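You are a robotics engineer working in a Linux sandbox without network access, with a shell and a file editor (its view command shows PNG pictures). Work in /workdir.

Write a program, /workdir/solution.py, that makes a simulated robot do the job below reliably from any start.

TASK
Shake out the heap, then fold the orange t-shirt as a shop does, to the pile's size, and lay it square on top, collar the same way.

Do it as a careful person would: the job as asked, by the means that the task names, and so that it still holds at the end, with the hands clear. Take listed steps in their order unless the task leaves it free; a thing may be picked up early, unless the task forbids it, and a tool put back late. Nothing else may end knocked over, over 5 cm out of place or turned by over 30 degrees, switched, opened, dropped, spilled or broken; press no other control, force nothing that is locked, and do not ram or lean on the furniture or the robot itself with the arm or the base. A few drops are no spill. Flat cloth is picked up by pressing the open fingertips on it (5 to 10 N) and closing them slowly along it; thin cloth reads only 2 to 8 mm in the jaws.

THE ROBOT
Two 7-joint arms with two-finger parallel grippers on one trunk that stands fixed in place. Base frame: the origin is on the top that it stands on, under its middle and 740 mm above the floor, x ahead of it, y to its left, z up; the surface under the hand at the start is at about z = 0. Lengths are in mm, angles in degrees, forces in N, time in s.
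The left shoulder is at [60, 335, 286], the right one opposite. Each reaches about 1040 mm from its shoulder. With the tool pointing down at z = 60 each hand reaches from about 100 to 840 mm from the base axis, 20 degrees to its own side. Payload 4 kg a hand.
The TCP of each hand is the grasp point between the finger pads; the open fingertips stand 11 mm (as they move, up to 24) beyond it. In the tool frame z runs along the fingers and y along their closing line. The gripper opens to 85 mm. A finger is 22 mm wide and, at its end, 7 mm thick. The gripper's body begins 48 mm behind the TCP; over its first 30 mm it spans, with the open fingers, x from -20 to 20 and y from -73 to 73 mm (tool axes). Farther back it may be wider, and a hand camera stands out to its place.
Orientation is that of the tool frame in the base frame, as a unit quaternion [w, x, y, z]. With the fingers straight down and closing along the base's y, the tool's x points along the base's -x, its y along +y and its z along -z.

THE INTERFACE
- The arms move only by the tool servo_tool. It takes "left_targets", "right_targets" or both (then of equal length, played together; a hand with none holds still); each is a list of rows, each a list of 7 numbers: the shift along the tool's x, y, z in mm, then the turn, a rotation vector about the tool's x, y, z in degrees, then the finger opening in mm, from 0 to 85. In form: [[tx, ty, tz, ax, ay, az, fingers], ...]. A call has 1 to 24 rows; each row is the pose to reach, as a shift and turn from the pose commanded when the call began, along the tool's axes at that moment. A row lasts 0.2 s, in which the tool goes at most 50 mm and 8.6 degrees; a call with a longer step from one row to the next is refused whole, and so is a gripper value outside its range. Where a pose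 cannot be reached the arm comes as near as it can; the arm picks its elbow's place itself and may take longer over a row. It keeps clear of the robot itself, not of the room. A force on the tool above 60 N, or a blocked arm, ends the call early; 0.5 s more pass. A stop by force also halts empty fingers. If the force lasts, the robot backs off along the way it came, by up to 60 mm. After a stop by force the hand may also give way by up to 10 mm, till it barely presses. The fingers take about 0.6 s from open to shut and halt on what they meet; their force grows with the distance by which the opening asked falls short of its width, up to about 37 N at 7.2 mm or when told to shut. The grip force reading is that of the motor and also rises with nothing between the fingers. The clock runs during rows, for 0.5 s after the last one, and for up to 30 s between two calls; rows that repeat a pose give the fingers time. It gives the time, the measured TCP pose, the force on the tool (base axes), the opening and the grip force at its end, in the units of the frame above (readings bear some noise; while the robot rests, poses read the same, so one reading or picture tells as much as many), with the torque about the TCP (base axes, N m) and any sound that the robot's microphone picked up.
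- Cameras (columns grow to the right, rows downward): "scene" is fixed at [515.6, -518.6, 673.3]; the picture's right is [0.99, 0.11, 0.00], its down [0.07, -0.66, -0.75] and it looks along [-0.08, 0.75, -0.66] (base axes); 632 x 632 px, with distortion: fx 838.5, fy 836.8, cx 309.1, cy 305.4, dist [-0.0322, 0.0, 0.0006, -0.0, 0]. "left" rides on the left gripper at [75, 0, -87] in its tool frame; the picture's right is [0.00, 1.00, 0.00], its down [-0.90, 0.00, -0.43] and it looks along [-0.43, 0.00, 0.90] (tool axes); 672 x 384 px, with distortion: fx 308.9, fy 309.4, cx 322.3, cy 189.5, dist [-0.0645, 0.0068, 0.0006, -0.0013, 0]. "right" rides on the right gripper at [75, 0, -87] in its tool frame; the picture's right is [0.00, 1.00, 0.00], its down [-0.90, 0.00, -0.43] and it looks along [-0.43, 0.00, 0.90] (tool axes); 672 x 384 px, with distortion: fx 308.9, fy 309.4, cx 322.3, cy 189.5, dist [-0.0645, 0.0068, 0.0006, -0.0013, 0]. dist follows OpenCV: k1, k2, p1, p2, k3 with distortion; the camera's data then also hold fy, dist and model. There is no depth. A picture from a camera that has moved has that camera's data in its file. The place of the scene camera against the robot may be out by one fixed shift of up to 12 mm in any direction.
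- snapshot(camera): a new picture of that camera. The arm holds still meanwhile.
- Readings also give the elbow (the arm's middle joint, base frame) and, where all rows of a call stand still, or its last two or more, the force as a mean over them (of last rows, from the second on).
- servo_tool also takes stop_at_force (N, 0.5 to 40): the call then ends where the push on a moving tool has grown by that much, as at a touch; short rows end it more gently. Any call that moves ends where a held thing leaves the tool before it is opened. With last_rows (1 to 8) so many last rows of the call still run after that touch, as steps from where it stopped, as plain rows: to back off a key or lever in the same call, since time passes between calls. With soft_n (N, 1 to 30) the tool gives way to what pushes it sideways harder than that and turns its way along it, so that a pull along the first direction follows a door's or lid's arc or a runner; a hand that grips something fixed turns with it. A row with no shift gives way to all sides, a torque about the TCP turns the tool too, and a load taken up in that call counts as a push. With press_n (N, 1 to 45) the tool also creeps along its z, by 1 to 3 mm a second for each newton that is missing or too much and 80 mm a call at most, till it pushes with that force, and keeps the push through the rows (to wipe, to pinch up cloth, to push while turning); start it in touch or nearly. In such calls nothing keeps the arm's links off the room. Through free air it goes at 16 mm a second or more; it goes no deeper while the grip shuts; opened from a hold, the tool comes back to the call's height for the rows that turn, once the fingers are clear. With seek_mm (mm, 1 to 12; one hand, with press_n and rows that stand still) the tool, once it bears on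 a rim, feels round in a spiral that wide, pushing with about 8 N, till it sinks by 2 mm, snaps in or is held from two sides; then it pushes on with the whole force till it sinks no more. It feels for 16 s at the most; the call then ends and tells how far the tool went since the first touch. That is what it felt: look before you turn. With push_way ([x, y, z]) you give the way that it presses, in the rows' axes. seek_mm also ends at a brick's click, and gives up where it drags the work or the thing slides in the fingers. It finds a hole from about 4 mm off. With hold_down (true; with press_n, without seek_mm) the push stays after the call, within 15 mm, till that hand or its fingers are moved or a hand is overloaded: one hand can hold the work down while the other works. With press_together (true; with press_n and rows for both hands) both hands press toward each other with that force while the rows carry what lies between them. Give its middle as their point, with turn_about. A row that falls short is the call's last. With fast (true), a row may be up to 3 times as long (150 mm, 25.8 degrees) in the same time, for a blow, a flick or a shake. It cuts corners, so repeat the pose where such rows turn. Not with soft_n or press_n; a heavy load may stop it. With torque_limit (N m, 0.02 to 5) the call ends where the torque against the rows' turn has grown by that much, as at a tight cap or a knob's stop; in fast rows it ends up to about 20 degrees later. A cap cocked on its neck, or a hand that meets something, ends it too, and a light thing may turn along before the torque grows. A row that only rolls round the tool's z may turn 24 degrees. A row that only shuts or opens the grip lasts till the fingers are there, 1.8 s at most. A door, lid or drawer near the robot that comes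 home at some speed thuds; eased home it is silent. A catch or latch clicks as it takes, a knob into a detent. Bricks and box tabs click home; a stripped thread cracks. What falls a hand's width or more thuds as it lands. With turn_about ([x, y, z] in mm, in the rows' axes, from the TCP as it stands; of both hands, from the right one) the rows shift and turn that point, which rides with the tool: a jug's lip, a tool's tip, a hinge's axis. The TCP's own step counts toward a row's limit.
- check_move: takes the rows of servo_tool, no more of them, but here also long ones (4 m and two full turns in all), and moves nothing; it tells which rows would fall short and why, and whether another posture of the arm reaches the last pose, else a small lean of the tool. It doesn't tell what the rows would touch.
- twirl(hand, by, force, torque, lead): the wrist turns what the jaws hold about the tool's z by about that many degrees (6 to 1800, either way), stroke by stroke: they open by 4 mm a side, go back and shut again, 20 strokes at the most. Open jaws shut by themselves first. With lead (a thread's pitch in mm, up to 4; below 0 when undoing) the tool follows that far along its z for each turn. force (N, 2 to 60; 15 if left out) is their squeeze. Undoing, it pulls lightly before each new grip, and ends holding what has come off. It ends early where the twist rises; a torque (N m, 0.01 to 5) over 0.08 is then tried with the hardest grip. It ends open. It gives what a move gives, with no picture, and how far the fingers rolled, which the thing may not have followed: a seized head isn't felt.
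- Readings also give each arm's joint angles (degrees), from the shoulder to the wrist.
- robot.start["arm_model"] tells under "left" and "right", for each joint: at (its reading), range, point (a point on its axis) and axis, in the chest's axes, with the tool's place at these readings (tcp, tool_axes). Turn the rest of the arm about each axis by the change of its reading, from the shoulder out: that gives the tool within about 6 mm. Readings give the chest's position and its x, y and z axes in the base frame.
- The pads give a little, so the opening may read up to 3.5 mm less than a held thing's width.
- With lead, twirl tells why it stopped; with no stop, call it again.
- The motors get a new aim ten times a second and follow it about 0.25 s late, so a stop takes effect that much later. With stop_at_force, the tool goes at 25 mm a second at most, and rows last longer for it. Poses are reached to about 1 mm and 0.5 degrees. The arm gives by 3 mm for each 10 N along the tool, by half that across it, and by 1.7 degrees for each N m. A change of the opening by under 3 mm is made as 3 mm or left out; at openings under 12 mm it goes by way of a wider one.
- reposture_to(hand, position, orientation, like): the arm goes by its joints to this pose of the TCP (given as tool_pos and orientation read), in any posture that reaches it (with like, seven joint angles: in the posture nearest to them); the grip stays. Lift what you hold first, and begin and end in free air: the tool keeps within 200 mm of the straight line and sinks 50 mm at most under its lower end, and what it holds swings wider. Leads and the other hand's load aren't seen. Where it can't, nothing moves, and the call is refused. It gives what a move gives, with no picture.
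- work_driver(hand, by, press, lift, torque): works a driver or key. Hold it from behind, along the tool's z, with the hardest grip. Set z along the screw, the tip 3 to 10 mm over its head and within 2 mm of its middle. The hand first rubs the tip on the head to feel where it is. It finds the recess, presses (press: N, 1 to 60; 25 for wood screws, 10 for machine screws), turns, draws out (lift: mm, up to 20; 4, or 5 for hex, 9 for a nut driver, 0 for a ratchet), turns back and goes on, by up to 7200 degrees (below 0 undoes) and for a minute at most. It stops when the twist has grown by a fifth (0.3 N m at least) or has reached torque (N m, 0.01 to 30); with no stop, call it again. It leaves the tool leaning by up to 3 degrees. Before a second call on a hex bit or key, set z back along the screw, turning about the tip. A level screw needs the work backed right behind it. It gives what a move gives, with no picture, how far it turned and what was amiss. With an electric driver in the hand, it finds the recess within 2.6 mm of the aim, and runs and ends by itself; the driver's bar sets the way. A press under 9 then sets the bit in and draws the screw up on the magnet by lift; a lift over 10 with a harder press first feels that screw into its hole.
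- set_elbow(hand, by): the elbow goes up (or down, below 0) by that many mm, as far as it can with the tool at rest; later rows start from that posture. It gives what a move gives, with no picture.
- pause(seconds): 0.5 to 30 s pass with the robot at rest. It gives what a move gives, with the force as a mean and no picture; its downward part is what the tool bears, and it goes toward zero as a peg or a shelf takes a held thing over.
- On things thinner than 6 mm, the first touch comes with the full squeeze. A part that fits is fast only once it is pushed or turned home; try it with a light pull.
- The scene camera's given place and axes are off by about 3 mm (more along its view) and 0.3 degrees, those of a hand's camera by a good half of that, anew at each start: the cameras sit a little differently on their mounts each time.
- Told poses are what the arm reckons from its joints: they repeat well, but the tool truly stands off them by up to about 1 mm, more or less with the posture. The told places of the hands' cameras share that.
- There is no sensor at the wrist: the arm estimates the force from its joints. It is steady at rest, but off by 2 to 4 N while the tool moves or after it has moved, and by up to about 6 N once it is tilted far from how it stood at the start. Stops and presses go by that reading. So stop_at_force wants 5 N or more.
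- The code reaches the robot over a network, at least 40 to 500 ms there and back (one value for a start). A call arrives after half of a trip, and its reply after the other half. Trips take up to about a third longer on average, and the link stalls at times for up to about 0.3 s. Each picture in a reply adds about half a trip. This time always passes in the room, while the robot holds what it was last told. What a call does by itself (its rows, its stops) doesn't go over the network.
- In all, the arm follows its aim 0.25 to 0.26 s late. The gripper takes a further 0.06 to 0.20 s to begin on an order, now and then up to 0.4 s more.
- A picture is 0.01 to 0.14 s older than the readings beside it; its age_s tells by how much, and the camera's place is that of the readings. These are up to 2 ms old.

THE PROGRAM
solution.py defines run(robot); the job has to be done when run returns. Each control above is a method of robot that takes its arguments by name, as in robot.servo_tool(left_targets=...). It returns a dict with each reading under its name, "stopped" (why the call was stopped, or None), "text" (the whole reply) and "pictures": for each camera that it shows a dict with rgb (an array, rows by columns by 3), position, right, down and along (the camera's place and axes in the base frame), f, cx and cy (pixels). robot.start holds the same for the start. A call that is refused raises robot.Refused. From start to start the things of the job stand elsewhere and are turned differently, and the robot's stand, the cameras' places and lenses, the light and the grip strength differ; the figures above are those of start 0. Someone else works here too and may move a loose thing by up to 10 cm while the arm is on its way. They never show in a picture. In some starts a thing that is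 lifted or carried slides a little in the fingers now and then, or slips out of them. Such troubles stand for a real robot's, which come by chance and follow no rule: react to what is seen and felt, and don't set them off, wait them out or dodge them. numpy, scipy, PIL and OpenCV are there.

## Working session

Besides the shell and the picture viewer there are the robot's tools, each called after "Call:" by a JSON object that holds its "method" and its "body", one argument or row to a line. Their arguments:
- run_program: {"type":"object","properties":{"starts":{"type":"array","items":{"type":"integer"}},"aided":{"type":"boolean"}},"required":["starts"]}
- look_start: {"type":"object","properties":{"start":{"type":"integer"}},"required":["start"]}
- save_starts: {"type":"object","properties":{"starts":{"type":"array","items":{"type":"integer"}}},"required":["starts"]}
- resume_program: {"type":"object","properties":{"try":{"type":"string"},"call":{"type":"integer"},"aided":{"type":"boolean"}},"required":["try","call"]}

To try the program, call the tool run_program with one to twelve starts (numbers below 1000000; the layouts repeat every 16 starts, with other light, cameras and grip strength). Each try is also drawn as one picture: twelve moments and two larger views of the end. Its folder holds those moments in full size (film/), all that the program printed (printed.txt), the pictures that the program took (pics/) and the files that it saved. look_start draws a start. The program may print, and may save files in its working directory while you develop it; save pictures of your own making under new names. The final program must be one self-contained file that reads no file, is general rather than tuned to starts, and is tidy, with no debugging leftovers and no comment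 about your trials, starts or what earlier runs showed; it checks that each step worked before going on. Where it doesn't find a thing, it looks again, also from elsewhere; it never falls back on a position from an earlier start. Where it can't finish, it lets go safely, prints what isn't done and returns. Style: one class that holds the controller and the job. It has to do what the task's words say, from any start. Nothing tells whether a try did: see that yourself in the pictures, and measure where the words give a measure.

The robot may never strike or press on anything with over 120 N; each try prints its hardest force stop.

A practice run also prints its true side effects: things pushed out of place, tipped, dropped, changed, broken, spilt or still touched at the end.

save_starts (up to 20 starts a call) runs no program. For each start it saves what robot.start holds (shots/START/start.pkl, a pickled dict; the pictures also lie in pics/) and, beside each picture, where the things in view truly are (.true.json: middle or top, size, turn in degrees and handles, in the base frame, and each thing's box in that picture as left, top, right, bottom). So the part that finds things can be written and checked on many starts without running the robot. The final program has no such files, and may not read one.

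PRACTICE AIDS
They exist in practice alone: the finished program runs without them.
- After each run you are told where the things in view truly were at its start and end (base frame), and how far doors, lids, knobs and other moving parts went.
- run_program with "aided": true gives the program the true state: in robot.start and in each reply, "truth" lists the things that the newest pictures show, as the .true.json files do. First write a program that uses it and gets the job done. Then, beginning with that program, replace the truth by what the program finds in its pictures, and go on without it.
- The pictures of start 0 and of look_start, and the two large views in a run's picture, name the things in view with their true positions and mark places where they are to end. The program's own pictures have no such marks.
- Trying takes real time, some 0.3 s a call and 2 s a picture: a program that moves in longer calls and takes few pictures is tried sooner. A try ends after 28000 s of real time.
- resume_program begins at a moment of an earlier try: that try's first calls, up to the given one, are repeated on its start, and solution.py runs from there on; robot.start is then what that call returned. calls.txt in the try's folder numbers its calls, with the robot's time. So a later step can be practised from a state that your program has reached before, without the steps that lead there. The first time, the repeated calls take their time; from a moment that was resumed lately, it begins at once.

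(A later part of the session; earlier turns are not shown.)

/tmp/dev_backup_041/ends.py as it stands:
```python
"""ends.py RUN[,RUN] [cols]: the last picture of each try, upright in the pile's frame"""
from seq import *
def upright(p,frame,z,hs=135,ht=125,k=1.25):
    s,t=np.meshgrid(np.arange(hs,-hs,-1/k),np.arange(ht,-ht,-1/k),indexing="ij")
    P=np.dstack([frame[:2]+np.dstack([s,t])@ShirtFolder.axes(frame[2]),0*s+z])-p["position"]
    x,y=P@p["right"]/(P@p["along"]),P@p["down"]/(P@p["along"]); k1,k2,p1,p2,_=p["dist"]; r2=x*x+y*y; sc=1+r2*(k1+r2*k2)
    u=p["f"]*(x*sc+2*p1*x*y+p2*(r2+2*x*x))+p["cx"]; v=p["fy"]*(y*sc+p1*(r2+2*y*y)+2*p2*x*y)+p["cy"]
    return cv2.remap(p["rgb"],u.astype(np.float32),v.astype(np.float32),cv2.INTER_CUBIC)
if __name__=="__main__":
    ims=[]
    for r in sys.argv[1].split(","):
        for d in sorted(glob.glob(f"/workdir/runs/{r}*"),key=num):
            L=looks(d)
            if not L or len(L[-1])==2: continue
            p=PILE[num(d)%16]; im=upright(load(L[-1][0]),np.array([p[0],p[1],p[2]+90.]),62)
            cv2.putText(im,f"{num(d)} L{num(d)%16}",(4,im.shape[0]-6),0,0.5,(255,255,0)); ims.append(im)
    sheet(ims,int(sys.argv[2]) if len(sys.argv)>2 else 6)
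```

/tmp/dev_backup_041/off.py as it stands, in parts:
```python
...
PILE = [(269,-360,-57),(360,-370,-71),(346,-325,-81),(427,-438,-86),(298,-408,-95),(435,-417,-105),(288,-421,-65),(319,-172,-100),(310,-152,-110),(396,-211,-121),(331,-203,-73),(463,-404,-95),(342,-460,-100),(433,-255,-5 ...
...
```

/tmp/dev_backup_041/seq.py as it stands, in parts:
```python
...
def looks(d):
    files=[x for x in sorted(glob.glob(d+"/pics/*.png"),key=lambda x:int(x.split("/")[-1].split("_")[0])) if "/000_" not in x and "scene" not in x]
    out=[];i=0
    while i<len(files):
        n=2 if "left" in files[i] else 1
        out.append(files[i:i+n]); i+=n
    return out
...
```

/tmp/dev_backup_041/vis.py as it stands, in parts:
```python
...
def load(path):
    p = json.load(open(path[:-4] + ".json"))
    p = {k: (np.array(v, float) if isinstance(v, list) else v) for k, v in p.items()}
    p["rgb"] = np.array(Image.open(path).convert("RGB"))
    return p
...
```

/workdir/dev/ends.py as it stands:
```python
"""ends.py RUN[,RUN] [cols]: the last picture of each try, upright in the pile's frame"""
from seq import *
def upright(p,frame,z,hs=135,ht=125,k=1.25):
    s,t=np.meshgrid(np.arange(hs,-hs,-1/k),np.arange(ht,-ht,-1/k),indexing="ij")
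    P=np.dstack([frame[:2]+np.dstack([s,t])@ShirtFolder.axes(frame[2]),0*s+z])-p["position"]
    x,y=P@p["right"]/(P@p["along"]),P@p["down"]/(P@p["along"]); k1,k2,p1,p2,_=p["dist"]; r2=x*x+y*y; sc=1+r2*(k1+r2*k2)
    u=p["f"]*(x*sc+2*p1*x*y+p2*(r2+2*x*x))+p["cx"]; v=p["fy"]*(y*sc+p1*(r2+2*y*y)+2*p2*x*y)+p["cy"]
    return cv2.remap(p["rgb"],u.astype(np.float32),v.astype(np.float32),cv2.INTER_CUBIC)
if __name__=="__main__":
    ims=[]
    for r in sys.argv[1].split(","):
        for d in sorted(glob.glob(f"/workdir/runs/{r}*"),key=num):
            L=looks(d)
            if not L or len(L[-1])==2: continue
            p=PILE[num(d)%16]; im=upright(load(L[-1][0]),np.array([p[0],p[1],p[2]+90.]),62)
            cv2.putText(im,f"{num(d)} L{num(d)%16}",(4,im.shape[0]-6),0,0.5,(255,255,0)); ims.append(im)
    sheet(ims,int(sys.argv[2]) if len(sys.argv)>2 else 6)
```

View /tmp/v.png

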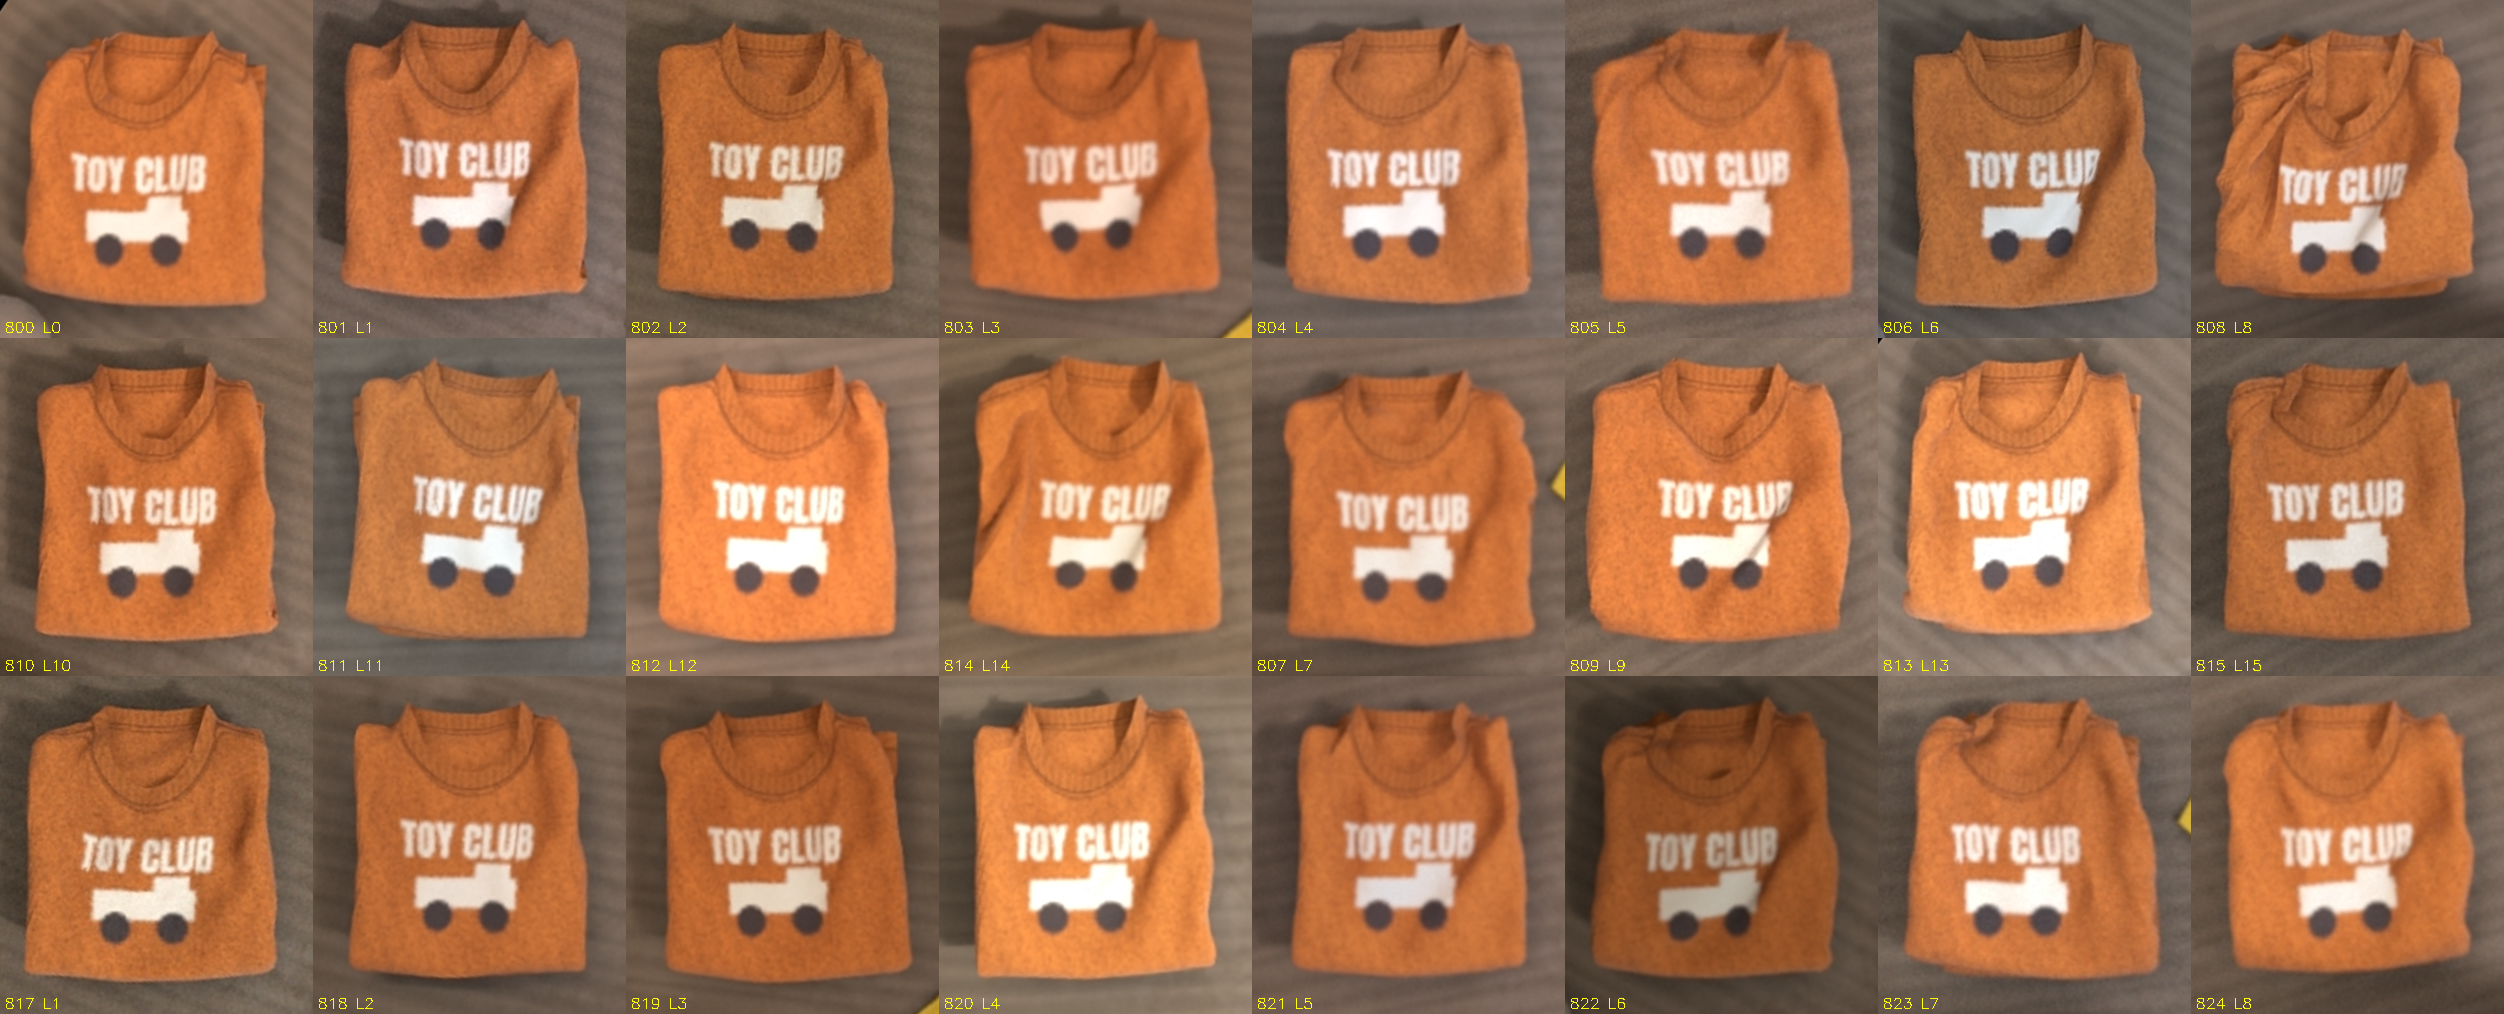

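```bash
cd /workdir/dev; cp /tmp/v.png /tmp/v3.png; python3 - <<'E'
from seq import *
from ends import upright
ims=[]
for n in (808,809,822,823,824,813):
    d=glob.glob(f"/workdir/runs/04[34]*{n}")[0]; L=looks(d); p=PILE[n%16]
    im=upright(load(L[-1][0]),np.array([p[0],p[1],p[2]+90.]),62,k=2.2)
    cv2.putText(im,str(n),(4,im.shape[0]-6),0,0.7,(255,255,0)); ims.append(im)
cv2.imwrite("/tmp/v4.png",np.vstack([np.hstack(ims[:3]),np.hstack(ims[3:])])[...,::-1])
E
python3 seq.py 044 818 5 "L[2:]"; cp /tmp/v.png /tmp/v5.png; cp /tmp/v3.png /tmp/v.png
```

```text
(no output)
```

View /tmp/v4.png

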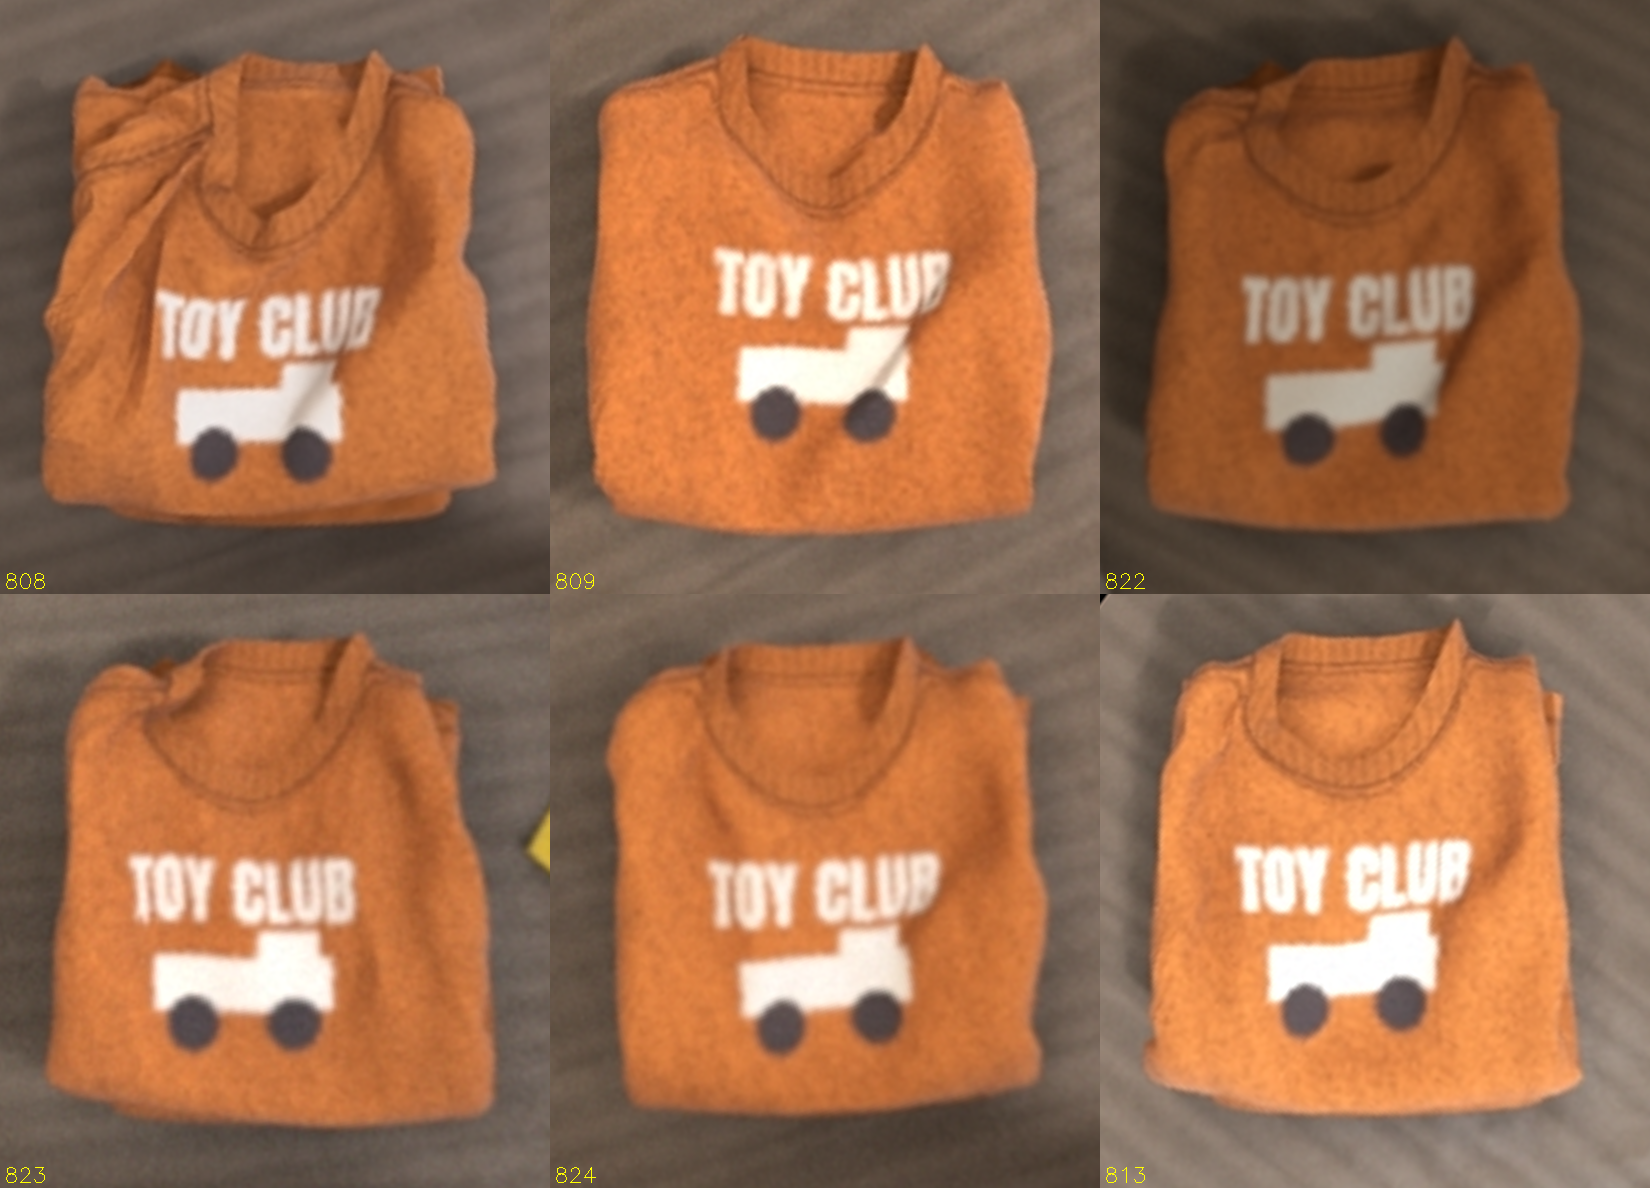

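View /tmp/v5.png

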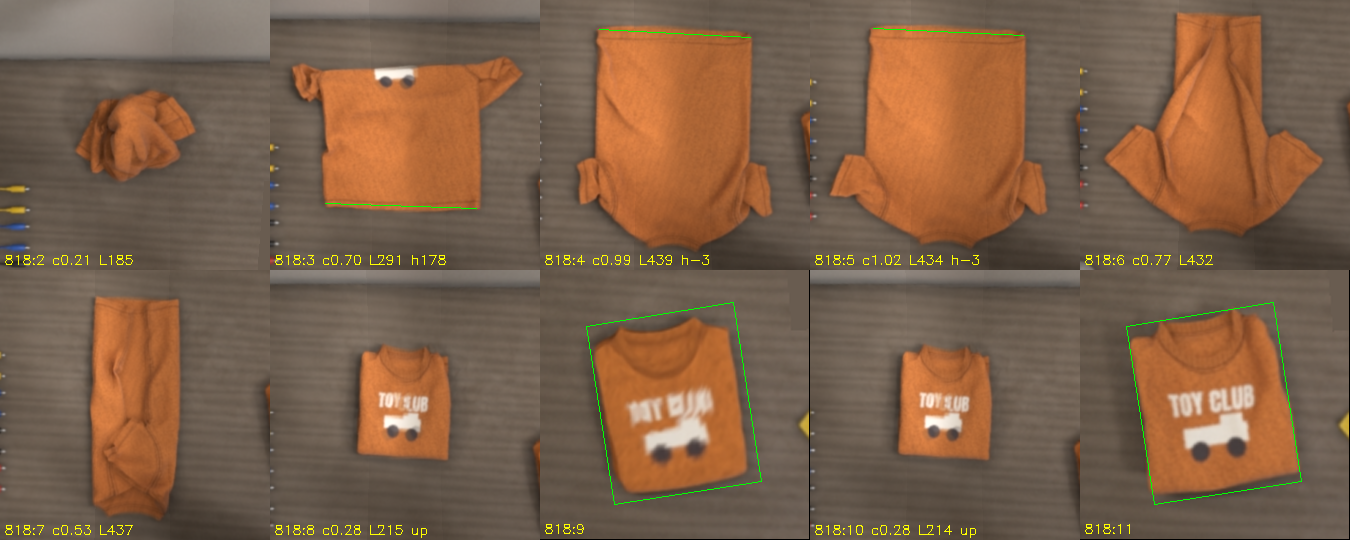

